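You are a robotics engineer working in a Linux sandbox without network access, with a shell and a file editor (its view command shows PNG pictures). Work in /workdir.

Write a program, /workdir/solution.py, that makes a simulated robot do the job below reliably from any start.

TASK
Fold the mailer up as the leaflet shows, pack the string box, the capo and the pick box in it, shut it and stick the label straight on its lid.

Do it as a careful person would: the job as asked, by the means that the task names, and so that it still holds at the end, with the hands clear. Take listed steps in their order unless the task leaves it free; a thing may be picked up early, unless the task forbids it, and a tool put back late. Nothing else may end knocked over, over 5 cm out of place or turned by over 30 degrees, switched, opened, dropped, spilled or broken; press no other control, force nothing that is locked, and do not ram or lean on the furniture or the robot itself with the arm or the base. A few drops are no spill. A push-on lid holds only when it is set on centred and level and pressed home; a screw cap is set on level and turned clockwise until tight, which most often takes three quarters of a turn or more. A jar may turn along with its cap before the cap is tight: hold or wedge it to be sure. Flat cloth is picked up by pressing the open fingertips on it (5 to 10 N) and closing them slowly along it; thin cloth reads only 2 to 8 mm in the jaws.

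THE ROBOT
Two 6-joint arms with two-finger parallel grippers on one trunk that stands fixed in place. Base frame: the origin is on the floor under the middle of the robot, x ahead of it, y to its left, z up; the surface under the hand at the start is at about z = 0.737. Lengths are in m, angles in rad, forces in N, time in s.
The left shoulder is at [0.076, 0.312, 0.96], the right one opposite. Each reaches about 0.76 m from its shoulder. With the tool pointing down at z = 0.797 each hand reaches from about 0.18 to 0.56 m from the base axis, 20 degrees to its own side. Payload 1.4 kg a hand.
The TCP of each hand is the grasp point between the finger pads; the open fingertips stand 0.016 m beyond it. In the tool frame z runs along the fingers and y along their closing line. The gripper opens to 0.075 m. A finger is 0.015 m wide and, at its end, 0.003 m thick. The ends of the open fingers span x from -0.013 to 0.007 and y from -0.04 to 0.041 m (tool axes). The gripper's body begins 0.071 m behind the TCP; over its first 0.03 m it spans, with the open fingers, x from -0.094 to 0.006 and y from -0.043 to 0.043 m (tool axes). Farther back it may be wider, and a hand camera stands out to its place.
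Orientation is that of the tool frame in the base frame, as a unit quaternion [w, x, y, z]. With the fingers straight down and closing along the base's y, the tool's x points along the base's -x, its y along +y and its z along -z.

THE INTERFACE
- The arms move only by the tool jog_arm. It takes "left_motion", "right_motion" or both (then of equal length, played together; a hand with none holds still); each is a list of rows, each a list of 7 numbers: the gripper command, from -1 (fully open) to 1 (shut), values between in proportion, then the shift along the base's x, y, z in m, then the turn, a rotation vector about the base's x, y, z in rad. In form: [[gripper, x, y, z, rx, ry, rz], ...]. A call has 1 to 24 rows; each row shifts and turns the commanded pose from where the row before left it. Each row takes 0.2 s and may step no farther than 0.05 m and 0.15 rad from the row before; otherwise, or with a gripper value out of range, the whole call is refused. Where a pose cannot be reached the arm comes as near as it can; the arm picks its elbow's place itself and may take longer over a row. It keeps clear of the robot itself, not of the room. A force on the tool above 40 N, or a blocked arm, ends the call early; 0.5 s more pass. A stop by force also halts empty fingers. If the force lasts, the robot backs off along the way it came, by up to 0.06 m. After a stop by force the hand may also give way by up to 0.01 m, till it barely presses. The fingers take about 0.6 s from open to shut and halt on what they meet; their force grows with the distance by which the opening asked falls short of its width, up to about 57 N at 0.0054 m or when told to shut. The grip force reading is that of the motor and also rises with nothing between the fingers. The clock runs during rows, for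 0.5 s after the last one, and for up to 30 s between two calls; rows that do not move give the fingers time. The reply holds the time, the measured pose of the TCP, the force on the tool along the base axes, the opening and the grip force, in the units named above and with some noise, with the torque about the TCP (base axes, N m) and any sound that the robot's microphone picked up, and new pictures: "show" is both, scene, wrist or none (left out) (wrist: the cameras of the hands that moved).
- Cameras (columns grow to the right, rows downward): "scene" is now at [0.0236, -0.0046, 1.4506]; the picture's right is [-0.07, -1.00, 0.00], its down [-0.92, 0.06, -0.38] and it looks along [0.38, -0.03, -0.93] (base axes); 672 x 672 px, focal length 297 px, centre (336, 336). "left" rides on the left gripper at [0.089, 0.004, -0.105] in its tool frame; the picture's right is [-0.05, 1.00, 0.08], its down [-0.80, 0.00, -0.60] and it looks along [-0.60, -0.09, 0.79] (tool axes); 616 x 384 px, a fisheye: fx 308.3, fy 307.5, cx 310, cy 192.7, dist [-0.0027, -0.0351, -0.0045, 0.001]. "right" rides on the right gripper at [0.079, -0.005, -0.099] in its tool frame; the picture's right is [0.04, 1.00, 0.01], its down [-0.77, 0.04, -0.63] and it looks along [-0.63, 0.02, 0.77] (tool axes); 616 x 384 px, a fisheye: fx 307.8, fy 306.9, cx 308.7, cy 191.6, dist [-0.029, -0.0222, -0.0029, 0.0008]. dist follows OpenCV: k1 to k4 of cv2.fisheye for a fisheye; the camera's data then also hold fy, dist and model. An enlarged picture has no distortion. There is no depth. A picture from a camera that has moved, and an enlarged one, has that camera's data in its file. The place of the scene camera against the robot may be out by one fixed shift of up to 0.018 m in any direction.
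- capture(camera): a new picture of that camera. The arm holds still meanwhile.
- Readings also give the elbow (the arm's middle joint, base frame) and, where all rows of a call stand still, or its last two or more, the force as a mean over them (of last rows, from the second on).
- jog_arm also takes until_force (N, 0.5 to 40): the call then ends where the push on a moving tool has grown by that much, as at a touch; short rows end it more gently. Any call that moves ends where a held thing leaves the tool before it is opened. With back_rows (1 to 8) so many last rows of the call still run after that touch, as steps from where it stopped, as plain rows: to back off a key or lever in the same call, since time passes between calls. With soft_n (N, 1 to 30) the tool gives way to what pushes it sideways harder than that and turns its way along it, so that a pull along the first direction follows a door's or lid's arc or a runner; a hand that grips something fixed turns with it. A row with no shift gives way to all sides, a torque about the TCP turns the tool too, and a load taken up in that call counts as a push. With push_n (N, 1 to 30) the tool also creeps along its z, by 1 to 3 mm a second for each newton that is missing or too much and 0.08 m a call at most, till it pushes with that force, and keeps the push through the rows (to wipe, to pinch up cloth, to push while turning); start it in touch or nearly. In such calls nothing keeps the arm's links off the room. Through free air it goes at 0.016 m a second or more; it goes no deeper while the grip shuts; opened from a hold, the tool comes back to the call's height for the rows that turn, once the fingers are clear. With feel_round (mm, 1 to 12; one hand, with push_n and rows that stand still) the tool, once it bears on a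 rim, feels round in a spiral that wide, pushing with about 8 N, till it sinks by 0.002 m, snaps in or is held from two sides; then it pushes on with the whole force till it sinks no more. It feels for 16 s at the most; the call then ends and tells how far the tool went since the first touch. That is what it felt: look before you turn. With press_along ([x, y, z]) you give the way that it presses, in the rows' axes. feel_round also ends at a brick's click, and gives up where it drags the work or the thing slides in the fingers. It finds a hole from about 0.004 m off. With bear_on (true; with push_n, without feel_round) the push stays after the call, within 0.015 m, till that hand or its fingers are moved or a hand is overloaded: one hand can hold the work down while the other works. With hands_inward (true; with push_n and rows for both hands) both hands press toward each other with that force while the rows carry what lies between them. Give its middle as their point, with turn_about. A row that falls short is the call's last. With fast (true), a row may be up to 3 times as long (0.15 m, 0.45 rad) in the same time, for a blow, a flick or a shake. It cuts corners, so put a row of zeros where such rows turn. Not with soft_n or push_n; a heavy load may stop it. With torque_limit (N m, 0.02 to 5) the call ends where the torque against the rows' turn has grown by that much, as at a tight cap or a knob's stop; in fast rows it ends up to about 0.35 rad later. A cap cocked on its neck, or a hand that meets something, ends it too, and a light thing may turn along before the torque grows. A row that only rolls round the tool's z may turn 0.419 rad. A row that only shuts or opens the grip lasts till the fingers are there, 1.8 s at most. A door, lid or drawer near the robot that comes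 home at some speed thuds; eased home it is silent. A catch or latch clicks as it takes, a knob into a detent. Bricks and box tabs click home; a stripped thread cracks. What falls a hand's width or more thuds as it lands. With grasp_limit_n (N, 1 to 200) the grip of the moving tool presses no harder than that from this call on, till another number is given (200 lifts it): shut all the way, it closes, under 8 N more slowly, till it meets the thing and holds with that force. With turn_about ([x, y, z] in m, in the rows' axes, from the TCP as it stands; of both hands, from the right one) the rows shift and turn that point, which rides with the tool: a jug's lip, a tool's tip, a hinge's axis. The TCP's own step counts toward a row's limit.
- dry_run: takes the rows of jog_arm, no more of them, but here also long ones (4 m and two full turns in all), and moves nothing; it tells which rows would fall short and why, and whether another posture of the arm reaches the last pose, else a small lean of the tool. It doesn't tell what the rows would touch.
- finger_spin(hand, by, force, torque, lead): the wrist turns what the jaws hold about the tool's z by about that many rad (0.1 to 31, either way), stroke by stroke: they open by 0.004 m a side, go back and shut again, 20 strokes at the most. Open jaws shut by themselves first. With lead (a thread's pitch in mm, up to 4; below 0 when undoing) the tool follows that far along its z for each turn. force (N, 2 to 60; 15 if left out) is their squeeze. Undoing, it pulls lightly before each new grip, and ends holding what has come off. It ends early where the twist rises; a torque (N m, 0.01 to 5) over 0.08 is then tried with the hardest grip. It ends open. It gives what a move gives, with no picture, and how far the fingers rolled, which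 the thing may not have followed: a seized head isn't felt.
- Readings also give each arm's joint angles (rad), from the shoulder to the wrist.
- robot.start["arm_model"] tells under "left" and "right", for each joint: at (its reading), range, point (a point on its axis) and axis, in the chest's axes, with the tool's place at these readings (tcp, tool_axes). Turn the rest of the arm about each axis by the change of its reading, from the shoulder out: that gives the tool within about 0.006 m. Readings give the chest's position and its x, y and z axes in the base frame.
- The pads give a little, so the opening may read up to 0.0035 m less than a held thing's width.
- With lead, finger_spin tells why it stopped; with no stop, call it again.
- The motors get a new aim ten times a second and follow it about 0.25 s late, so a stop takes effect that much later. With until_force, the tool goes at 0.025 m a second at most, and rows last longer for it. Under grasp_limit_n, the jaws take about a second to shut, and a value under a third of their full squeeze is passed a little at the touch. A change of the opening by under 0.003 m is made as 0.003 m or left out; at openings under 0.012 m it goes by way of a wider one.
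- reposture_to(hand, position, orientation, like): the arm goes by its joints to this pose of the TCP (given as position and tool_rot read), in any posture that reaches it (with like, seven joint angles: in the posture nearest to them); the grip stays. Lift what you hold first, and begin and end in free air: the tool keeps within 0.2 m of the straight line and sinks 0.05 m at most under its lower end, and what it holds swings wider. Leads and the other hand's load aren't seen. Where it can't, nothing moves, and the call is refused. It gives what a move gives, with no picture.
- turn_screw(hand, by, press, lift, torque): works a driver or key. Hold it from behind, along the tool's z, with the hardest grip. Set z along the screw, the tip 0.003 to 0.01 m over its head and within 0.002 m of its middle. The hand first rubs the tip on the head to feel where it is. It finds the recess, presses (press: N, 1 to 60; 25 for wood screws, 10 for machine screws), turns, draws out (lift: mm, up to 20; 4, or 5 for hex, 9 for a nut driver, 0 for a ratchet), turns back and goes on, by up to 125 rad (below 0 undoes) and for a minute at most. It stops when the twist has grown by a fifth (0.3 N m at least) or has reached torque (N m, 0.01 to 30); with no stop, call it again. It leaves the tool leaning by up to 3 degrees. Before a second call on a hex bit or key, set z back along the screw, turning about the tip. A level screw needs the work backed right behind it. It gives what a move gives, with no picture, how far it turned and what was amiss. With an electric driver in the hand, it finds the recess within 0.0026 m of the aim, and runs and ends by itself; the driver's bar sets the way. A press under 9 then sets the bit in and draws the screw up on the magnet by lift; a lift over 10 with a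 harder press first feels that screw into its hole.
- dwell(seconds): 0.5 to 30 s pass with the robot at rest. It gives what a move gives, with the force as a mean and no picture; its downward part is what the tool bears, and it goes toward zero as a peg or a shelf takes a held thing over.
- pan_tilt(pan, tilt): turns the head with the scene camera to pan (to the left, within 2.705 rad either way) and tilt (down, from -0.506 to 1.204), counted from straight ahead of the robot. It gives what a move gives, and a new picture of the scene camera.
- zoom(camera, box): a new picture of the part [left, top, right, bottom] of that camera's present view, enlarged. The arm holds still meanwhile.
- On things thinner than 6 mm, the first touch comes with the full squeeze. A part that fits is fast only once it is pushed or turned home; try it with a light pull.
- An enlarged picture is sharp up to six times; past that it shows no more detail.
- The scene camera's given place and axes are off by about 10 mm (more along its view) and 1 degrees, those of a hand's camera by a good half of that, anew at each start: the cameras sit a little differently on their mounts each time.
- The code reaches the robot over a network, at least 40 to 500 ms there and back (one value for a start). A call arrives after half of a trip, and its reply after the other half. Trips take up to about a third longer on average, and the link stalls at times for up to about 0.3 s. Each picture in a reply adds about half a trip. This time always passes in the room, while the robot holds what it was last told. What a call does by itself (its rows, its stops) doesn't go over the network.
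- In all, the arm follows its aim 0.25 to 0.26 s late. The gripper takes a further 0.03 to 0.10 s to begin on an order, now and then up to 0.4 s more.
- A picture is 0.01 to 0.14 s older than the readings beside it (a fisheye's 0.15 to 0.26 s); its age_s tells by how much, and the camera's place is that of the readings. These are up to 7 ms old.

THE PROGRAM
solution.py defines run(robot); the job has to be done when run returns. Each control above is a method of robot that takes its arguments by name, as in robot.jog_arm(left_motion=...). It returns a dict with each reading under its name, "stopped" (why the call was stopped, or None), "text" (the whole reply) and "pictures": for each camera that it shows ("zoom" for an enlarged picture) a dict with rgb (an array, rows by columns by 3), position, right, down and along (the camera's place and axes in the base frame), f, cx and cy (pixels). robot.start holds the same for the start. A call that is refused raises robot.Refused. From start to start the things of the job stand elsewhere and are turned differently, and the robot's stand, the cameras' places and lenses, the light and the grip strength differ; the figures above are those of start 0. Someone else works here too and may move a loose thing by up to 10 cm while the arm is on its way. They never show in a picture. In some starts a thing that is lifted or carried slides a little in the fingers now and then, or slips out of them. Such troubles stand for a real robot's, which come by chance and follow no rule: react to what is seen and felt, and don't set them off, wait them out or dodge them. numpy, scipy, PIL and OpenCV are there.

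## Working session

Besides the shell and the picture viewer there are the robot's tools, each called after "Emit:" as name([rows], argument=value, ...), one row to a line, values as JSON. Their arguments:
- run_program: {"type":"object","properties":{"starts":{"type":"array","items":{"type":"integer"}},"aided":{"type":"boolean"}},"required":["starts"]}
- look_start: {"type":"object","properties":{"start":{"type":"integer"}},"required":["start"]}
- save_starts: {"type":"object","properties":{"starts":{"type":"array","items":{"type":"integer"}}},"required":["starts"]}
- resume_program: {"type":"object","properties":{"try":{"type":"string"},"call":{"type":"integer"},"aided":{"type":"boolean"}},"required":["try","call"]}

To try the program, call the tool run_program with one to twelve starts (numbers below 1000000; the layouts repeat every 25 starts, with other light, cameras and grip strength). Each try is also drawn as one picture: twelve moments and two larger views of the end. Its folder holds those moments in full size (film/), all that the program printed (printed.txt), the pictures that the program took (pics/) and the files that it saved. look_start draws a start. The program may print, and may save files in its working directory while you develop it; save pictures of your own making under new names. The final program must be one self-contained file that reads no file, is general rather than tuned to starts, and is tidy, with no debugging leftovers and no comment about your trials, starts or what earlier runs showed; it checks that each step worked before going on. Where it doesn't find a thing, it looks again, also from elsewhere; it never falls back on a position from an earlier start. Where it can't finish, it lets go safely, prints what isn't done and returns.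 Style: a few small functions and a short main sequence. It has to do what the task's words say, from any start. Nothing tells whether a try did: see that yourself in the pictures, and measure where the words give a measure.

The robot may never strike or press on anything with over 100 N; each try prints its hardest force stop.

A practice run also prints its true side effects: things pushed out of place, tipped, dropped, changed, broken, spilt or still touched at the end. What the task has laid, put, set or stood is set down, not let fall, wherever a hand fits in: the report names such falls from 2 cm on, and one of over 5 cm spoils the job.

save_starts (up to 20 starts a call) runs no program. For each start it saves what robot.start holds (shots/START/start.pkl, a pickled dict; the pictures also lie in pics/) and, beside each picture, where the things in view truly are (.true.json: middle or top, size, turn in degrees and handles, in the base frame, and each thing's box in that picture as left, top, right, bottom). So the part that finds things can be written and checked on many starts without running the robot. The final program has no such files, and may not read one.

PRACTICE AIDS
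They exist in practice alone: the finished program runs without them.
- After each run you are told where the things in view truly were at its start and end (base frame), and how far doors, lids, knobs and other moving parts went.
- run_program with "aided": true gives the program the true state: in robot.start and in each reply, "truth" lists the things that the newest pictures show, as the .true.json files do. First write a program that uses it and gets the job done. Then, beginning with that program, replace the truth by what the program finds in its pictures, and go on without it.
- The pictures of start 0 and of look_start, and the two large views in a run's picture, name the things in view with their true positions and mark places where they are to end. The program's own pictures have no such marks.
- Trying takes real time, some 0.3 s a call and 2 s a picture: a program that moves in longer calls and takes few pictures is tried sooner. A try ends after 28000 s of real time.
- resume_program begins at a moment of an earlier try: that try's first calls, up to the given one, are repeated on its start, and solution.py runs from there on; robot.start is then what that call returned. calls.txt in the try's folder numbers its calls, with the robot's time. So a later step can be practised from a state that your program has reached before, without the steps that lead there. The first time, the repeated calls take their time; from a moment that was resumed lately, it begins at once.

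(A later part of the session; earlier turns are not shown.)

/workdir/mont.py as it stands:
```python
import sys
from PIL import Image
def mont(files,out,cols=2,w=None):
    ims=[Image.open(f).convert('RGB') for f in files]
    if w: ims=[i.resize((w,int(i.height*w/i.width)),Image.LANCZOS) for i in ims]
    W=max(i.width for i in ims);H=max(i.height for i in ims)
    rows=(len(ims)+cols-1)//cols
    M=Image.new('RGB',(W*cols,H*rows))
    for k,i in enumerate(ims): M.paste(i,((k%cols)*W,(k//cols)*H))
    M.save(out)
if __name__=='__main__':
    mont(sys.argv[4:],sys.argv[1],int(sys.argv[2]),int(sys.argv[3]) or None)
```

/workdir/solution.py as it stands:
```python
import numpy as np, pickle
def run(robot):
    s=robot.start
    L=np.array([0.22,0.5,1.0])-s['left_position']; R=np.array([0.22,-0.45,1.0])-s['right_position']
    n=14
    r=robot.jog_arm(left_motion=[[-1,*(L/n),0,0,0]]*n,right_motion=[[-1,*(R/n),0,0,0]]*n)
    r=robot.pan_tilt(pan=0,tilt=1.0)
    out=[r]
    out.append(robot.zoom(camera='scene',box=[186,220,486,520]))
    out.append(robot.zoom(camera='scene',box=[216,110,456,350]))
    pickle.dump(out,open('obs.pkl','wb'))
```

View /tmp/a.png

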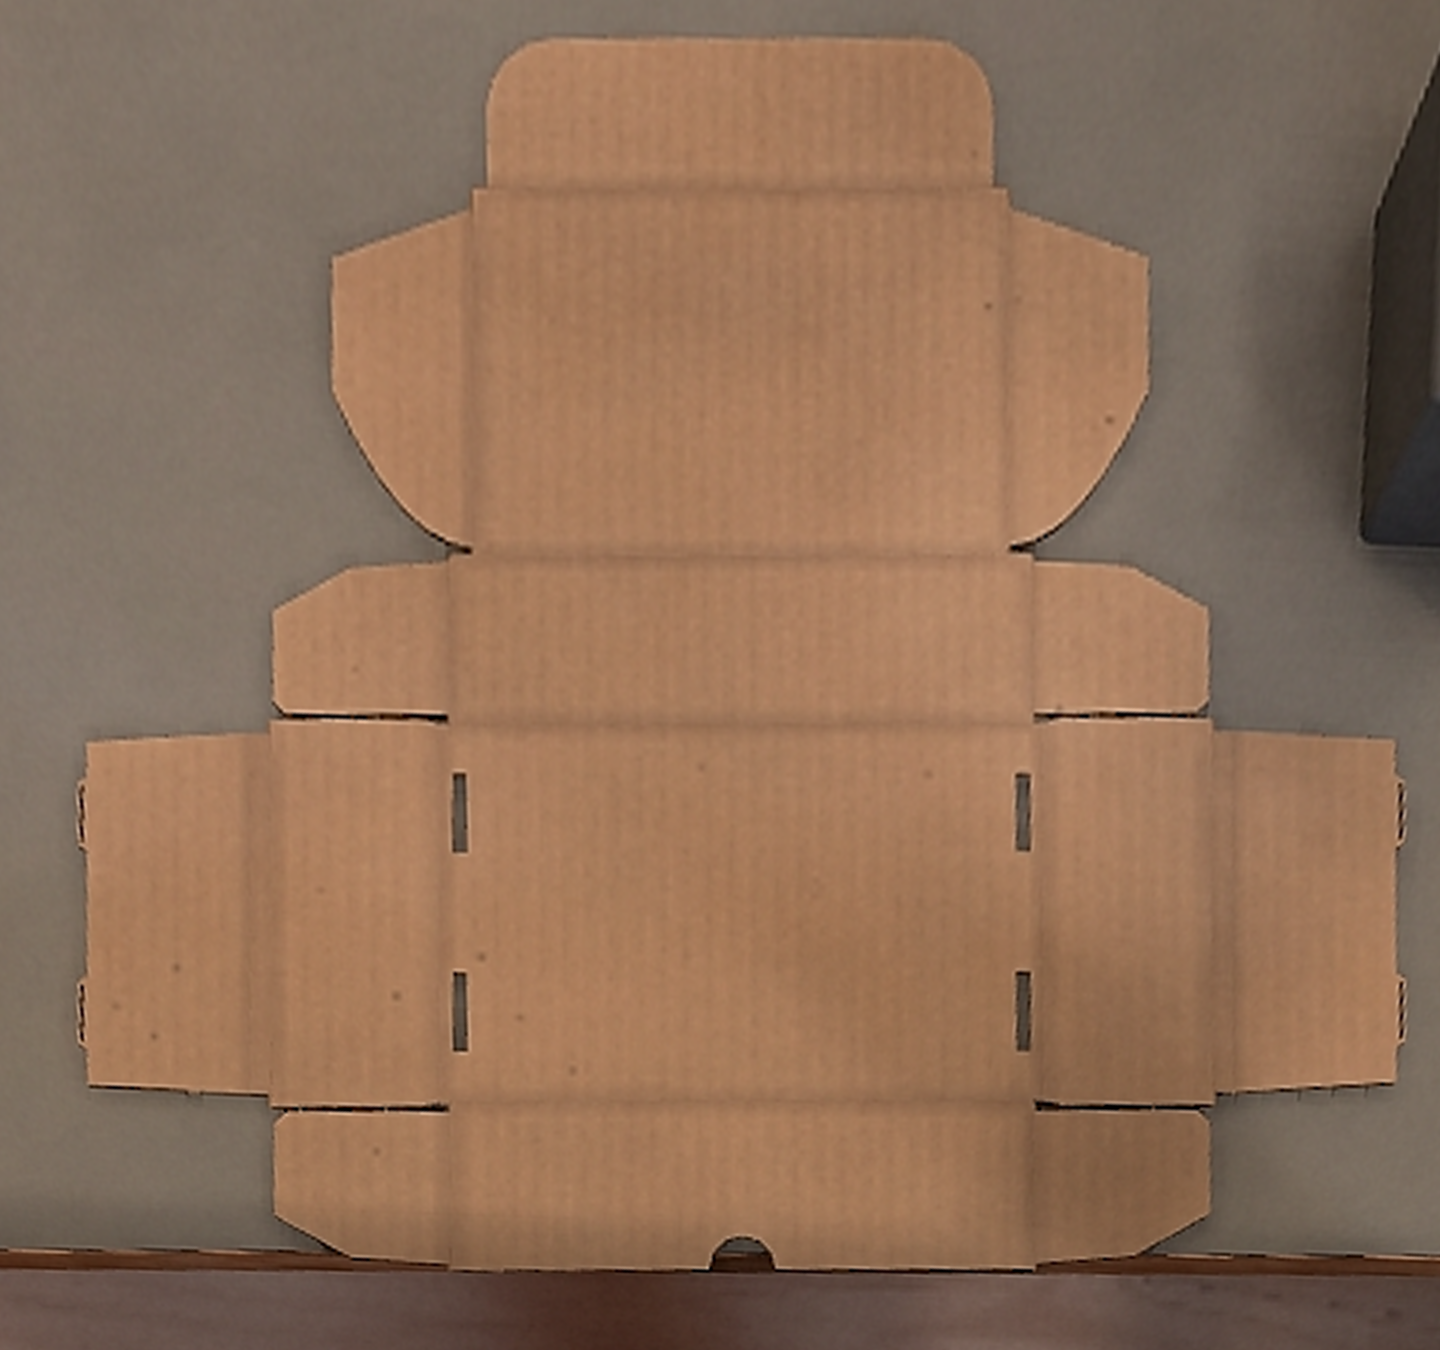

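```bash
cd /workdir; cat > dev/base.py <<'E'
import numpy as np, pickle, json, time
from scipy.spatial.transform import Rotation as Rot
A=np.array
def unit(v): v=A(v,float); return v/np.linalg.norm(v)
def rotv(v): return Rot.from_rotvec(v).as_matrix()
def quat(q): return Rot.from_quat([q[1],q[2],q[3],q[0]]).as_matrix()
def logr(R): return Rot.from_matrix(R).as_rotvec()
def frame(z,y=None,x=None):
    z=unit(z)
    if y is not None:
        y=A(y,float); y=unit(y-z*(y@z)); x=np.cross(y,z)
    else:
        x=A(x,float); x=unit(x-z*(x@z)); y=np.cross(z,x)
    return np.stack([x,y,z],1)
DOWN=frame([0,0,-1],[0,1,0])
class Bot:
    def __init__(s,robot):
        s.robot=robot; s.r=robot.start; s.cmd={h:s.pose(h) for h in('left','right')}
        s.g={h:1-2*min(s.r[h+'_finger_gap'],.075)/.075 for h in s.cmd}; s.log=[]
    def pose(s,h): return A(s.r[h+'_position']),quat(s.r[h+'_tool_rot'])
    def call(s,name,**k):
        s.r=getattr(s.robot,name)(**k); s.log.append((name,k,s.r)); return s.r
    def go(s,left=None,right=None,step=0.03,turn=0.12,**k):
        way={h:w for h,w in(('left',left),('right',right)) if w is not None}
        n=max(len(w) for w in way.values()); rows={h:[] for h in way}
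        for i in range(n):
            seg={}
            for h,w in way.items():
                p,R,g=w[min(i,len(w)-1)]; p0,R0=s.cmd[h]
                p=p0 if p is None else A(p,float); R=R0 if R is None else R
                if g is not None: s.g[h]=g
                seg[h]=(p-p0,logr(R@R0.T)); s.cmd[h]=(p,R)
            m=max(1,*[int(np.ceil(max(np.linalg.norm(d)/step,np.linalg.norm(w)/turn))) for d,w in seg.values()])
            for h,(d,w) in seg.items(): rows[h]+=[[float(s.g[h]),*map(float,d/m),*map(float,w/m)]]*m
        N=len(next(iter(rows.values())))
        for i in range(0,N,24):
            s.call('jog_arm',**{h+'_motion':rows[h][i:i+24] for h in rows},**k)
            extra=[l for l in s.r['text'].split('\n') if not l.startswith(('t:','left_','right_','chest','head','truth','left joints','right joints'))]
            if s.r['stopped'] or extra: print('  !',s.r['stopped'],extra)
            if s.r['stopped']: break
        return s.r
    def err(s,h):
        p,R=s.pose(h); return np.round((p-s.cmd[h][0])*1000,1),np.round(np.degrees(logr(R@s.cmd[h][1].T)),2)
    def save(s): pickle.dump(s.log,open('log.pkl','wb'))
E
cat > dev/e1.py <<'E'
def run(robot):
    b=Bot(robot)
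    b.go(left=[([.25,.45,1.0],DOWN,-1)],right=[([.3,-.1,1.0],DOWN,-1)])
    print(b.err('left'),b.err('right'))
    b.call('pan_tilt',pan=0,tilt=1.0)
    def shot():
        print(b.err('right'), b.r['right_joint angles'], b.r['right_wrist_force'])
        p,R=b.pose('right'); c=p+R@[-.02,0,-.07]
        P=b.call('capture',camera='scene')['pictures']['scene']
        d=c-P['position']; u=P['cx']+P['f']*(d@P['right'])/(d@P['along']); v=P['cy']+P['f']*(d@P['down'])/(d@P['along'])
        w=P['f']*.14/(d@P['along'])
        b.call('zoom',camera='scene',box=[int(u-w),int(v-w),int(u+w),int(v+w)])
    z=unit([.3,1,0])
    for g in(-1,1):
        b.go(right=[([.4,.05,.95],frame(z,x=[-.5,0,1]),g)]); shot()
        b.call('capture',camera='right')
        b.go(right=[([.4,.05,.95],frame(z,y=[.5,0,-1]),g)]); shot()
    b.go(right=[([.35,-.2,.9],DOWN,1)]); print(b.err('right'))
    for i in range(8):
        b.go(right=[(b.cmd['right'][0]+[0.001,0.001,-0.001],None,None)]); print(b.err('right'),b.r['t'])
    for i in range(8):
        b.go(right=[(b.cmd['right'][0]-[0.001,0.001,-0.001],None,None)]); print(b.err('right'),b.r['t'])
    b.call('dwell',seconds=2); print(b.err('right'))
    b.save()
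E
cat dev/base.py dev/e1.py > solution.py
```

```text
(no output)
```

Emit:
run_program(starts=[7], aided=true)

```text
start 7: the program ran to its end; ended at 37 s after 35 calls; force stops 0; side effects: none; picture: runs/007_start7/film.png
truly, at the start (base frame, m): mailer middle [0.344, 0.01, 0.736], turned -88.0 degrees; string box middle [0.407, 0.363, 0.751], turned -87.0 degrees; mailer inside top [0.348, 0.011, 0.738], turned -88.0 degrees; capo middle [0.49, 0.372, 0.751], turned -84.0 degrees; pick box middle [0.57, 0.35, 0.749], turned -112.0 degrees; label middle [0.482, -0.247, 0.81], turned -91.0 degrees; mailer front wall middle [0.255, 0.008, 0.736], turned to 0.0 degrees (shut 90.0, open 0.0); mailer right front ear middle [0.26, -0.114, 0.736], turned to -0.0 degrees (shut 90.0, open 0.0); mailer right outer wall middle [0.348, -0.115, 0.736], turned to 0.0 degrees (shut 90.0, open 0.0); mailer right wall top middle [0.349, -0.146, 0.736], turned to 0.0 degrees (shut 90.0, open 0.0); mailer left front ear middle [0.253, 0.13, 0.736], turned to -0.0 degrees (shut 90.0, open 0.0); mailer back wall middle [0.433, 0.013, 0.736], turned to -0.0 degrees (shut 90.0, open 0.0); mailer right inner wall middle [0.35, -0.177, 0.736], turned to 0.0 degrees (shut 90.0, open 0.0); mailer left outer wall middle [0.34, 0.136, 0.736], turned to 0.0 degrees (shut 90.0, open 0.0); mailer right back ear middle [0.436, -0.109, 0.736], turned to 0.0 degrees (shut 90.0, open 0.0); black player clock key middle [0.213, 0.826, 0.782], slid to -0.0 (shut 0.0, open 0.003)
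truly, at the end (base frame, m): mailer middle [0.344, 0.01, 0.736], turned -88.0 degrees; string box middle [0.407, 0.363, 0.751], turned -87.0 degrees; mailer inside top [0.348, 0.011, 0.738], turned -88.0 degrees; capo middle [0.49, 0.372, 0.751], turned -84.0 degrees; pick box middle [0.57, 0.35, 0.749], turned -112.0 degrees; label middle [0.482, -0.247, 0.81], turned -91.0 degrees; mailer right inner wall middle [0.35, -0.177, 0.736], turned to 0.0 degrees (shut 90.0, open 0.0); mailer right wall top middle [0.349, -0.146, 0.736], turned to 0.0 degrees (shut 90.0, open 0.0); mailer right outer wall middle [0.348, -0.115, 0.736], turned to 0.0 degrees (shut 90.0, open 0.0); mailer right front ear middle [0.26, -0.114, 0.736], turned to -0.0 degrees (shut 90.0, open 0.0); label feeder middle [0.52, -0.248, 0.772], turned -91.0 degrees; mailer right back ear middle [0.436, -0.109, 0.736], turned to 0.0 degrees (shut 90.0, open 0.0); mailer right lid wing middle [0.526, -0.091, 0.736], turned to 0.0 degrees (shut 90.0, open 0.0); mailer front wall middle [0.255, 0.008, 0.736], turned to 0.0 degrees (shut 90.0, open 0.0); mailer back wall middle [0.433, 0.013, 0.736], turned to -0.0 degrees (shut 90.0, open 0.0); mailer lid middle [0.521, 0.016, 0.736], turned to 0.0 degrees (shut 90.0, open 0.0)
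truly, parts that move: mailer front wall turns from 90 (shut) to 0 (open) degrees: 0 at the start, 0 to 0 on the way, 0 at the end; mailer right front ear turns from 90 (shut) to 0 (open) degrees: -0 at the start, -0 to -0 on the way, -0 at the end; mailer right outer wall turns from 90 (shut) to 0 (open) degrees: 0 at the start, 0 to 0 on the way, 0 at the end; mailer right wall top turns from 90 (shut) to 0 (open) degrees: 0 at the start, 0 to 0 on the way, 0 at the end; mailer left front ear turns from 90 (shut) to 0 (open) degrees: -0 at the start, -0 to -0 on the way, -0 at the end; mailer back wall turns from 90 (shut) to 0 (open) degrees: -0 at the start, -0 to -0 on the way, -0 at the end; mailer right inner wall turns from 90 (shut) to 0 (open) degrees: 0 at the start, 0 to 0 on the way, 0 at the end; mailer left outer wall turns from 90 (shut) to 0 (open) degrees: 0 at the start, 0 to 0 on the way, 0 at the end
(array([ 0.1,  1.1, -1.1]), array([ 0.11,  0.  , -0.11])) (array([-0.2,  1.5, -1.2]), array([-0.23,  0.23,  0.11]))
  ! None ['right hand out of reach, approached as far as the arm can: row 14 (row 14: joint 6 at its end (1 is at the shoulder); short by 0.004 m and 0.052 rad)']
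(array([-17.9, -33.1,  13.1]), array([-17.97,  -8.18,  12.24])) [0.415, 0.426, 0.0, 2.227, -0.559, 0.585, 2.042] [-1.6, -0.2, 0.8]
  ! None ['right hand out of reach, approached as far as the arm can: row 1 (row 1: joint 6 at its end (1 is at the shoulder); short by 0.001 m and 0.105 rad)']
(array([-19.5, -33. ,  11.9]), array([-30.81, -96.2 ,  22.49])) [0.414, 0.429, 0.0, 2.225, -0.545, 0.574, 2.047] [-0.3, 0.8, 1.1]
(array([-17.9, -32. ,   8.8]), array([-50.56, -89.33,  -1.01])) [0.564, 0.183, 0.0, 2.44, -0.829, 1.148, 0.803] [0.9, -0.2, -1.0]
(array([-19.3, -31.5,  12. ]), array([-30.47, -96.31,  22.66])) [0.417, 0.435, 0.0, 2.217, -0.545, 0.572, 2.049] [-0.5, -0.3, 0.0]
(array([-17.3, -30.5,  11.8]), array([ -8.16, -20.79, 100.51]))
(array([-18.2, -31. ,  12.1]), array([ -8.16, -20.93, 100.58])) 22.3
(array([-18.2, -30.7,  12.2]), array([ -8.16, -20.94, 100.74])) 23.1
(array([-18.6, -31.3,  12.2]), array([ -8.16, -20.93, 100.58])) 23.9
(array([-18.7, -32. ,  11.5]), array([ -8.03, -20.79, 100.67])) 24.7
(array([-19.5, -31.7,  11.6]), array([ -8.03, -20.66, 100.69])) 25.4
(array([-20.2, -31.8,  12. ]), array([ -8.03, -20.81, 100.76])) 26.2
(array([-19.8, -32.6,  12.2]), array([ -8.03, -20.8 , 100.6 ])) 27.0
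(array([-19.5, -32. ,  11.1]), array([ -8.03, -20.8 , 100.6 ])) 27.8
(array([-18.7, -30.7,  10.3]), array([ -8.03, -20.81, 100.76])) 28.6
(array([-17.6, -30.9,  11.4]), array([ -8.29, -21.06, 100.57])) 29.3
(array([-17.1, -30. ,  11.1]), array([ -8.29, -21.06, 100.57])) 30.1
(array([-16.9, -30.2,  10.7]), array([ -8.29, -21.06, 100.57])) 30.9
(array([-16.9, -30.2,  11.4]), array([ -8.29, -21.06, 100.57])) 31.7
(array([-17.4, -30.4,  11.2]), array([ -8.29, -20.91, 100.49])) 32.5
(array([-16.5, -31.1,  11.1]), array([ -8.29, -20.91, 100.49])) 33.2
(array([-16.5, -31.3,  11.3]), array([ -8.43, -21.07, 100.49])) 34.0
(array([-16.5, -31.2,  11.3]), array([ -8.43, -21.07, 100.49]))
```

```bash
cd /workdir; P=runs/007_start7/pics; ls $P | grep png | tr '\n' ' '; python3 mont.py /tmp/a.png 3 560 $P/*zoom.png $P/0[01][1-9]_right.png
```

```text
000_left.png 000_right.png 000_scene.png 002_scene.png 004_scene.png 005_zoom.png 006_right.png 008_scene.png 009_zoom.png 011_scene.png 012_zoom.png 013_right.png 015_scene.png 016_zoom.png 
```

View /tmp/a.png

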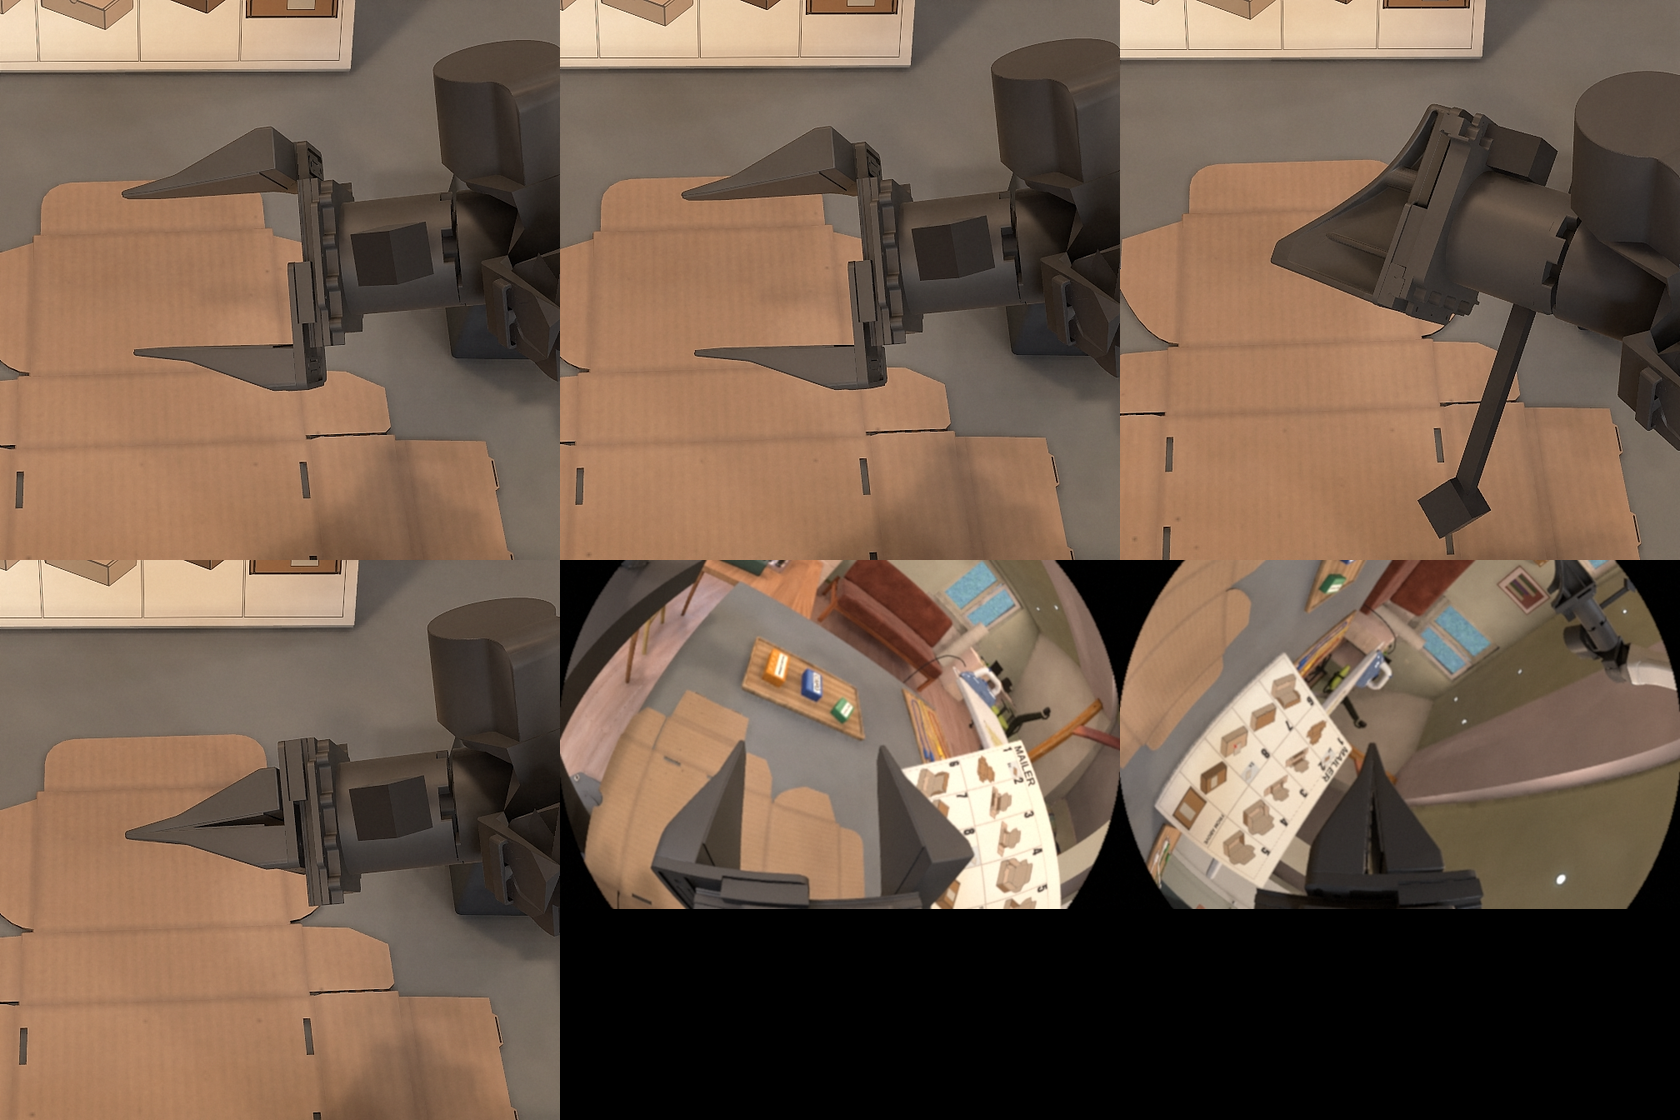

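```bash
cd /workdir; cat > dev/base.py <<'E'
import numpy as np, pickle, json, time
from scipy.spatial.transform import Rotation as Rot
np.set_printoptions(suppress=True,precision=4,linewidth=160)
A=np.array
def unit(v): v=A(v,float); return v/np.linalg.norm(v)
def rotv(v):
    t=np.linalg.norm(v)
    if t<1e-12: return np.eye(3)
    x,y,z=v/t if isinstance(v,np.ndarray) else A(v)/t
    K=A([[0,-z,y],[z,0,-x],[-y,x,0]]); return np.eye(3)+np.sin(t)*K+(1-np.cos(t))*K@K
def quat(q): return Rot.from_quat([q[1],q[2],q[3],q[0]]).as_matrix()
def logr(R): return Rot.from_matrix(R).as_rotvec()
def frame(z,y=None,x=None):
    z=unit(z)
    if y is not None:
        y=A(y,float); y=unit(y-z*(y@z)); x=np.cross(y,z)
    else:
        x=A(x,float); x=unit(x-z*(x@z)); y=np.cross(z,x)
    return np.stack([x,y,z],1)
DOWN=frame([0,0,-1],[0,1,0])
J=[0,1,3,4,5,6]
class Kin:
    def __init__(s,start,h):
        m=start['arm_model'][h]; c=A(start['chest position'])
        s.at=A(m['at'])[J]; s.lim=A(m['range'])[J]; s.pt=A(m['point'])[J]+c; s.ax=A([unit(a) for a in A(m['axis'])[J]])
        s.p=A(m['tcp'])+c; s.R=Rot.from_matrix(A(m['tool_axes']).T).as_matrix()
    def fk(s,q):
        R=np.eye(3); t=np.zeros(3); P=[];X=[]
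        for i in range(6):
            P.append(R@s.pt[i]+t); X.append(R@s.ax[i])
            r=rotv(s.ax[i]*(q[i]-s.at[i])); t=t+R@(s.pt[i]-r@s.pt[i]); R=R@r
        return R@s.p+t,R@s.R,A(P),A(X)
    def ik(s,p,R,q,margin=0.03):
        q=A(q,float)
        for it in range(40):
            p1,R1,P,X=s.fk(q); e=np.r_[p-p1,.2*logr(R@R1.T)]
            if np.linalg.norm(e)<1e-4: break
            Jm=np.r_[np.cross(X,p1-P).T,.2*X.T]
            dq=np.linalg.solve(Jm.T@Jm+1e-4*np.eye(6),Jm.T@e)
            q=np.clip(q+dq*min(1,.4/np.abs(dq).max()),s.lim[:,0]+margin,s.lim[:,1]-margin)
        return q,np.linalg.norm(e)
TIP=A([-.003,0,.016])
class Bot:
    """poses are of the fingertips' middle"""
    def __init__(s,robot):
        s.robot=robot; s.r=robot.start; s.cmd={h:s.pose(h) for h in('left','right')}
        s.g={h:1-2*min(s.r[h+'_finger_gap'],.075)/.075 for h in s.cmd}; s.log=[('start',{},s.r)]
        s.kin={h:Kin(s.r,h) for h in s.cmd} if 'arm_model' in s.r else None
    def pose(s,h): R=quat(s.r[h+'_tool_rot']); return A(s.r[h+'_position'])+R@TIP,R
    def q(s,h): return A(s.r[h+'_joint angles'])[J]
    def call(s,name,**k):
        s.r=getattr(s.robot,name)(**k); s.log.append((name,k,s.r)); return s.r
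    def go(s,left=None,right=None,step=0.03,turn=0.12,hold=0,**k):
        way={h:w for h,w in(('left',left),('right',right)) if w is not None}
        n=max(len(w) for w in way.values()); rows={h:[] for h in way}
        for i in range(n):
            seg={}
            for h,w in way.items():
                p,R,g=w[min(i,len(w)-1)]; p0,R0=s.cmd[h]
                p=p0 if p is None else A(p,float); R=R0 if R is None else R
                if g is not None: s.g[h]=g
                seg[h]=(p0,R0,p-p0,logr(R@R0.T)); s.cmd[h]=(p,R)
            m=max(1,*[int(np.ceil(max(np.linalg.norm(d)/step,np.linalg.norm(w)/turn)-1e-6)) for _,_,d,w in seg.values()])
            for h,(p0,R0,d,w) in seg.items():
                for j in range(m):
                    dd=d/m-(rotv(w*(j+1)/m)-rotv(w*j/m))@R0@TIP
                    rows[h].append([float(s.g[h]),*map(float,dd),*map(float,w/m)])
        for h in rows: rows[h]+=[[float(s.g[h]),0,0,0,0,0,0]]*hold
        N=len(next(iter(rows.values())))
        for i in range(0,N,24):
            s.call('jog_arm',**{h+'_motion':rows[h][i:i+24] for h in rows},**k)
            extra=[l for l in s.r['text'].split('\n') if not l.startswith(('t:','left_','right_','chest','head','truth','left joints','right joints'))]
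            if s.r['stopped'] or extra: print('  !',len(s.log)-1,s.r['stopped'],extra)
            if s.r['stopped'] or any('out of reach' in e for e in extra):
                for h in rows:
                    if s.r['stopped'] or any(e.startswith(h) for e in extra): s.cmd[h]=s.pose(h)
                break
        return s.r
    def err(s,h):
        p,R=s.pose(h); return np.round((p-s.cmd[h][0])*1000,1),np.round(np.degrees(logr(R@s.cmd[h][1].T)),1)
    def show(s,h,tag=''):
        print(len(s.log)-1,tag,h[0],np.round(s.pose(h)[0]*1000,1),'err',*s.err(h),'F',s.r[h+'_wrist_force'],'gap',s.r[h+'_finger_gap'])
    def look(s,c,w=.2):
        if not hasattr(s,'cam'): s.cam=s.call('capture',camera='scene')['pictures']['scene']
        P=s.cam; d=A(c)-P['position']; u=P['cx']+P['f']*(d@P['right'])/(d@P['along']); v=P['cy']+P['f']*(d@P['down'])/(d@P['along'])
        w=P['f']*w/(d@P['along'])
        return s.call('zoom',camera='scene',box=[int(u-w),int(v-w),int(u-w)+int(2*w),int(v-w)+int(2*w)])
    def things(s):
        t=s.r.get('truth',[]); t=t['things'] if isinstance(t,dict) else t
        return {x['name']:x for x in t}
    def angles(s):
        T=s.things()
        print('   ',len(s.log)-1,T['mailer']['centre'] if 'mailer' in T else '',T['mailer']['yaw'] if 'mailer' in T else '','tilt',T['mailer']['tilt'] if 'mailer' in T else '',{n[7:]:t['now'] for n,t in T.items() if n.startswith('mailer') and 'now' in t})
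    def save(s):
        pickle.dump([(n,k,{a:b for a,b in r.items() if a not in('pictures',)}) for n,k,r in s.log],open('log.pkl','wb'))
E
cat > dev/e2.py <<'E'
def run(robot):
    b=Bot(robot); m=b.things()['mailer']; a=np.radians(m['yaw']); M=rotv([0,0,a]); C=A(m['centre'])-[0,0,.0015]
    W=lambda u,v,z:C+M@A([u,v,z])/1000
    b.call('pan_tilt',pan=0,tilt=1.15)
    RL=frame(M@[.5,0,-1],x=M@[0,-1,0])
    RR=frame(M@[-.6,0,-1],x=M@[0,-1,0])
    b.go(left=[(W(-30,0,100),RL,1),(W(-30,0,25),RL,1)],right=[(W(240,0,100),RR,1),(W(235,0,25),RR,1)],show='wrist')
    b.show('left');b.show('right')
    for z in range(20,-14,-3):
        b.go(left=[(W(-30,0,z),None,None)],right=[(W(235,0,z),None,None)],hold=2); b.show('left',z); b.show('right',z)
    b.go(right=[(W(235,0,-4),None,None)],show='wrist'); b.show('right')
    b.look(W(150,0,0),.13); b.angles()
    for u in range(230,204,-3):
        b.go(right=[(W(u,0,-4),None,None)],hold=2); b.show('right',u)
    b.look(W(150,0,0),.13); b.angles(); b.call('capture',camera='right')
    for z in (2,8,16,30):
        b.go(right=[(W(205-z*.3,0,z),None,None)],hold=2,step=.004,show='wrist'); b.show('right',u);b.look(W(150,0,0),.13); b.angles()
    b.save()
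E
cat dev/base.py dev/e2.py > solution.py
```

```text
(no output)
```

Emit:
run_program(starts=[7], aided=true)

```text
start 7: the program ran to its end; ended at 39 s after 36 calls; force stops 0; side effects: pa mailer is still touched; picture: runs/008_start7/film.png
truly, at the start (base frame, m): mailer middle [0.344, 0.01, 0.736], turned -88.0 degrees; string box middle [0.407, 0.363, 0.751], turned -87.0 degrees; mailer inside top [0.348, 0.011, 0.738], turned -88.0 degrees; capo middle [0.49, 0.372, 0.751], turned -84.0 degrees; pick box middle [0.57, 0.35, 0.749], turned -112.0 degrees; label middle [0.482, -0.247, 0.81], turned -91.0 degrees; mailer front wall middle [0.255, 0.008, 0.736], turned to 0.0 degrees (shut 90.0, open 0.0); mailer right front ear middle [0.26, -0.114, 0.736], turned to -0.0 degrees (shut 90.0, open 0.0); mailer right outer wall middle [0.348, -0.115, 0.736], turned to 0.0 degrees (shut 90.0, open 0.0); mailer right wall top middle [0.349, -0.146, 0.736], turned to 0.0 degrees (shut 90.0, open 0.0); mailer left front ear middle [0.253, 0.13, 0.736], turned to -0.0 degrees (shut 90.0, open 0.0); mailer back wall middle [0.433, 0.013, 0.736], turned to -0.0 degrees (shut 90.0, open 0.0); mailer right inner wall middle [0.35, -0.177, 0.736], turned to 0.0 degrees (shut 90.0, open 0.0); mailer left outer wall middle [0.34, 0.136, 0.736], turned to 0.0 degrees (shut 90.0, open 0.0); mailer right back ear middle [0.436, -0.109, 0.736], turned to 0.0 degrees (shut 90.0, open 0.0); black player clock key middle [0.213, 0.826, 0.782], slid to -0.0 (shut 0.0, open 0.003)
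truly, at the end (base frame, m): mailer middle [0.345, 0.007, 0.736], turned -88.0 degrees; string box middle [0.407, 0.363, 0.751], turned -87.0 degrees; mailer inside top [0.349, 0.007, 0.738], turned -88.0 degrees; capo middle [0.49, 0.372, 0.751], turned -84.0 degrees; pick box middle [0.57, 0.35, 0.749], turned -112.0 degrees; label middle [0.453, -0.249, 0.78], turned -80.0 degrees; mailer right inner wall middle [0.352, -0.18, 0.736], turned to -0.0 degrees (shut 90.0, open 0.0); mailer right wall top middle [0.351, -0.15, 0.736], turned to -0.0 degrees (shut 90.0, open 0.0); mailer left outer wall middle [0.341, 0.133, 0.736], turned to 0.0 degrees (shut 90.0, open 0.0); mailer right outer wall middle [0.35, -0.119, 0.736], turned to 0.0 degrees (shut 90.0, open 0.0); mailer back wall middle [0.435, 0.01, 0.736], turned to -0.0 degrees (shut 90.0, open 0.0); mailer front wall middle [0.257, 0.004, 0.736], turned to 0.0 degrees (shut 90.0, open 0.0); mailer left wall top middle [0.34, 0.164, 0.736], turned to -0.0 degrees (shut 90.0, open 0.0); mailer left back ear middle [0.429, 0.132, 0.736], turned to 0.0 degrees (shut 90.0, open 0.0); mailer left front ear middle [0.254, 0.126, 0.736], turned to 0.0 degrees (shut 90.0, open 0.0); mailer right front ear middle [0.262, -0.118, 0.736], turned to 0.0 degrees (shut 90.0, open 0.0)
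truly, parts that move: mailer front wall turns from 90 (shut) to 0 (open) degrees: 0 at the start, 0 to 0 on the way, 0 at the end; mailer right front ear turns from 90 (shut) to 0 (open) degrees: -0 at the start, -0 to -0 on the way, 0 at the end; mailer right outer wall turns from 90 (shut) to 0 (open) degrees: 0 at the start, 0 to 0 on the way, 0 at the end; mailer right wall top turns from 90 (shut) to 0 (open) degrees: 0 at the start, 0 to 0 on the way, -0 at the end; mailer left front ear turns from 90 (shut) to 0 (open) degrees: -0 at the start, -0 to -0 on the way, 0 at the end; mailer back wall turns from 90 (shut) to 0 (open) degrees: -0 at the start, -0 to -0 on the way, -0 at the end; mailer right inner wall turns from 90 (shut) to 0 (open) degrees: 0 at the start, 0 to 0 on the way, -0 at the end; mailer left outer wall turns from 90 (shut) to 0 (open) degrees: 0 at the start, 0 to 0 on the way, 0 at the end
 err [ 1.3 -4.8  2.2] [ 0.  -0.2 -0.3] F [0.7, -2.3, 2.2] gap 0.0
20 224 r [ 353.4 -221.3  732.8] err [ 1.6 -7.5  2.3] [-0.1 -0.  -0.7] F [-1.5, -3.8, 4.3] gap 0.0
21 221 r [ 354.  -217.8  732.7] err [ 2.3 -7.   2.2] [-0.7 -0.4 -0.3] F [-0.2, -2.4, 1.8] gap 0.0
22 218 r [ 354.1 -216.2  732.7] err [ 2.5 -8.4  2.2] [-0.9 -0.4 -0.6] F [0.2, -4.1, 2.0] gap 0.0
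23 215 r [ 354.9 -213.4  732.7] err [ 3.4 -8.5  2.2] [-1.2 -0.6 -0.4] F [0.5, -3.1, 3.1] gap 0.0
24 212 r [ 355.2 -206.   733. ] err [ 3.8 -4.1  2.5] [-0.9 -1.   0.2] F [0.4, -0.3, 0.5] gap 0.0
25 209 r [ 355.3 -205.5  732.6] err [ 4.  -6.6  2.1] [-0.9 -0.9  0. ] F [-0.2, -2.2, 1.4] gap 0.0
26 206 r [ 355.5 -205.   732.9] err [ 4.3 -9.2  2.4] [-1.  -0.8 -0.3] F [0.6, -3.7, 2.4] gap 0.0
    27 [0.345, 0.007, 0.736] -88.0 tilt 0 {'right inner wall': -0.0, 'right wall top': -0.0, 'left outer wall': 0.0, 'right outer wall': 0.0, 'back wall': -0.0, 'front wall': 0.0, 'left wall top': -0.0, 'left back ear': 0.0, 'left front ear': 0.0, 'right back ear': 0.0}
29 206 r [ 355.1 -204.9  733.3] err [  4.  -10.7  -3.2] [-1.9 -0.9 -0.1] F [-0.3, -3.0, 0.7] gap 0.0
    30 [0.345, 0.007, 0.736] -88.0 tilt 0 {'right inner wall': -0.0, 'right wall top': -0.0, 'left outer wall': 0.0, 'right outer wall': 0.0, 'back wall': -0.0, 'front wall': 0.0, 'left wall top': -0.0, 'left back ear': 0.0, 'left front ear': 0.0, 'right back ear': 0.0}
31 206 r [ 351.2 -195.8  738.9] err [ 0.1 -3.3 -3.6] [-0.7 -0.2  0.3] F [0.3, -0.3, -0.3] gap 0.0
    32 [0.345, 0.007, 0.736] -88.0 tilt 0 {'right inner wall': -0.0, 'right wall top': -0.0, 'left outer wall': 0.0, 'right outer wall': 0.0, 'back wall': -0.0, 'front wall': 0.0, 'left wall top': -0.0, 'left back ear': 0.0, 'left front ear': 0.0, 'right front ear': 0.0}
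33 206 r [ 350.  -192.7  747.9] err [-1.  -2.6 -2.6] [-0.7  0.1  0.2] F [0.8, -0.1, -0.7] gap 0.0
    34 [0.345, 0.007, 0.736] -88.0 tilt 0 {'right inner wall': -0.0, 'right wall top': -0.0, 'left outer wall': 0.0, 'right outer wall': 0.0, 'back wall': -0.0, 'front wall': 0.0, 'left wall top': -0.0, 'left back ear': 0.0, 'left front ear': 0.0, 'right front ear': 0.0}
35 206 r [ 349.5 -188.5  762.3] err [-1.4 -2.6 -2.2] [-0.7  0.1  0.2] F [-0.9, 0.0, 1.2] gap 0.0
    36 [0.345, 0.007, 0.736] -88.0 tilt 0 {'right inner wall': -0.0, 'right wall top': -0.0, 'left outer wall': 0.0, 'right outer wall': 0.0, 'back wall': -0.0, 'front wall': 0.0, 'left wall top': -0.0, 'left back ear': 0.0, 'left front ear': 0.0, 'right front ear': 0.0}
```

```bash
cd /workdir; P=runs/008_start7/pics; head -36 runs/008_start7/printed.txt | cut -c1-130; ls $P | grep png | tr '\n' ' '; python3 mont.py /tmp/a.png 3 560 $P/002_right.png $P/002_left.png $P/015_right.png $P/017_zoom.png $P/027_zoom.png $P/028_right.png
```

```text
2  l [345.   39.8 762. ] err [ 2.1 -0.2  2.5] [-0.1 -0.2  0.1] F [0.3, -0.6, 0.6] gap 0.0
2  r [ 351.6 -226.5  761.3] err [-0.6 -1.6  1.8] [-0.5 -0.3  0.3] F [0.2, -0.4, 1.1] gap 0.0
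3 20 l [345.3  40.3 756.8] err [2.4 0.3 2.3] [-0.1 -0.3  0.1] F [0.1, -0.3, 0.3] gap 0.0
3 20 r [ 352.3 -226.4  759.2] err [ 0.1 -1.5  4.7] [ 0.  -0.5  0.1] F [-1.1, -0.4, 2.8] gap 0.0
4 17 l [344.8  40.  753.7] err [1.9 0.  2.2] [-0.1 -0.3 -0.1] F [0.1, 0.0, -0.7] gap 0.0
4 17 r [ 352.5 -225.8  758.9] err [ 0.3 -1.   7.4] [ 0.  -0.5  0.2] F [-2.3, -0.7, 5.5] gap 0.0
5 14 l [345.2  39.8 750.6] err [ 2.3 -0.2  2.1] [-0.1 -0.3 -0.1] F [-0.5, -0.3, 0.1] gap 0.0
5 14 r [ 352.6 -225.4  758.7] err [ 0.4 -0.5 10.2] [ 0.3 -0.6  0.2] F [-3.3, -1.4, 7.6] gap 0.0
6 11 l [345.   40.  748.5] err [2.1 0.  3. ] [-0.1 -0.3 -0.1] F [-0.2, 0.8, -0.2] gap 0.0
6 11 r [ 352.7 -224.8  758.7] err [ 0.5  0.  13.2] [ 0.6 -0.6  0.2] F [-4.4, -1.4, 8.9] gap 0.0
7 8 l [345.1  39.8 745.3] err [ 2.2 -0.2  2.8] [-0.1 -0.3 -0.1] F [0.6, 0.1, -0.1] gap 0.0
7 8 r [ 352.7 -224.8  758.4] err [ 0.5  0.  15.9] [ 0.6 -0.6  0.2] F [-5.3, -2.5, 9.9] gap 0.0
8 5 l [344.5  40.5 742. ] err [1.6 0.5 2.5] [-0.1 -0.3  0.1] F [-0.3, 1.0, 0.4] gap 0.0
8 5 r [ 352.3 -225.1  745.5] err [ 0.1 -0.2  6. ] [ 0.7 -0.3  0. ] F [-0.3, 0.0, 0.0] gap 0.0
9 2 l [344.5  40.3 741.2] err [1.6 0.3 4.7] [-0.1 -0.3  0.1] F [-0.4, 0.4, 2.0] gap 0.0
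9 2 r [ 352.5 -225.2  739.6] err [ 0.3 -0.3  3.1] [ 0.7 -0.3  0. ] F [0.3, 0.2, -0.3] gap 0.0
10 -1 l [344.5  39.9 741. ] err [ 1.6 -0.1  7.5] [-0.3 -0.4 -0. ] F [-0.7, 0.9, 2.4] gap 0.0
10 -1 r [ 352.1 -225.2  736.4] err [-0.1 -0.4  2.9] [ 0.6 -0.5  0.1] F [0.4, -0.2, 0.1] gap 0.0
11 -4 l [344.4  39.2 740.9] err [ 1.4 -0.7 10.4] [-0.9  0.   0.1] F [-1.4, 1.6, 4.5] gap 0.0
11 -4 r [ 351.7 -225.1  733. ] err [-0.5 -0.2  2.5] [ 0.7 -0.3  0. ] F [0.0, -0.5, 0.5] gap 0.0
12 -7 l [345.   38.4 740.4] err [ 2.1 -1.6 12.9] [-1.3  0.3  0.2] F [-1.5, 2.9, 7.1] gap 0.0
12 -7 r [ 352.1 -225.1  732.5] err [-0.1 -0.3  5. ] [ 0.6 -0.3  0. ] F [-0.6, 0.1, 3.1] gap 0.0
13 -10 l [345.4  38.1 740.2] err [ 2.5 -1.8 15.7] [-1.7  0.5  0.1] F [-0.3, 3.4, 7.7] gap 0.0
13 -10 r [ 352.3 -225.1  732.2] err [ 0.1 -0.3  7.7] [ 0.6 -0.3  0. ] F [-0.1, -2.0, 5.4] gap 0.0
14 -13 l [345.8  37.2 740. ] err [ 2.8 -2.8 18.5] [-2.   0.4  0.1] F [-1.3, 2.3, 9.3] gap 0.0
14 -13 r [ 352.5 -225.1  731.9] err [ 0.3 -0.2 10.4] [ 0.7 -0.3  0. ] F [-0.3, -2.3, 8.0] gap 0.0
15  r [ 352.1 -224.9  733.1] err [-0.1 -0.   2.6] [ 0.7 -0.2  0.1] F [0.6, -1.6, 2.8] gap 0.0
    17 [0.345, 0.007, 0.736] -88.0 tilt 0 {'right inner wall': -0.0, 'right wall top': -0.0, 'left outer wall': 0.0, 'back wall': 
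18 230 r [ 352.6 -223.8  732.4] err [ 0.5 -3.9  1.9] [ 0.4  0.  -0.3] F [0.1, -1.1, 2.5] gap 0.0
19 227 r [ 353.2 -221.7  732.7] err [ 1.3 -4.8  2.2] [ 0.  -0.2 -0.3] F [0.7, -2.3, 2.2] gap 0.0
20 224 r [ 353.4 -221.3  732.8] err [ 1.6 -7.5  2.3] [-0.1 -0.  -0.7] F [-1.5, -3.8, 4.3] gap 0.0
21 221 r [ 354.  -217.8  732.7] err [ 2.3 -7.   2.2] [-0.7 -0.4 -0.3] F [-0.2, -2.4, 1.8] gap 0.0
22 218 r [ 354.1 -216.2  732.7] err [ 2.5 -8.4  2.2] [-0.9 -0.4 -0.6] F [0.2, -4.1, 2.0] gap 0.0
23 215 r [ 354.9 -213.4  732.7] err [ 3.4 -8.5  2.2] [-1.2 -0.6 -0.4] F [0.5, -3.1, 3.1] gap 0.0
24 212 r [ 355.2 -206.   733. ] err [ 3.8 -4.1  2.5] [-0.9 -1.   0.2] F [0.4, -0.3, 0.5] gap 0.0
25 209 r [ 355.3 -205.5  732.6] err [ 4.  -6.6  2.1] [-0.9 -0.9  0. ] F [-0.2, -2.2, 1.4] gap 0.0
000_left.png 000_right.png 000_scene.png 001_scene.png 002_left.png 002_right.png 018_right.png 019_scene.png 020_zoom.png 031_zoom.png 032_right.png 033_right.png 035_zoom.png 036_right.png 037_zoom.png 038_right.png 039_zoom.png 040_right.png 042_zoom.png Traceback (most recent call last):
  File "/workdir/mont.py", line 12, in <module>
    mont(sys.argv[4:],sys.argv[1],int(sys.argv[2]),int(sys.argv[3]) or None)
    ~~~~^^^^^^^^^^^^^^^^^^^^^^^^^^^^^^^^^^^^^^^^^^^^^^^^^^^^^^^^^^^^^^^^^^^^
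  File "/workdir/mont.py", line 4, in mont
    ims=[Image.open(f).convert('RGB') for f in files]
         ~~~~~~~~~~^^^
    fp = builtins.open(filename, "rb")
FileNotFoundError: [Errno 2] No such file or directory: 'runs/008_start7/pics/015_right.png'
```

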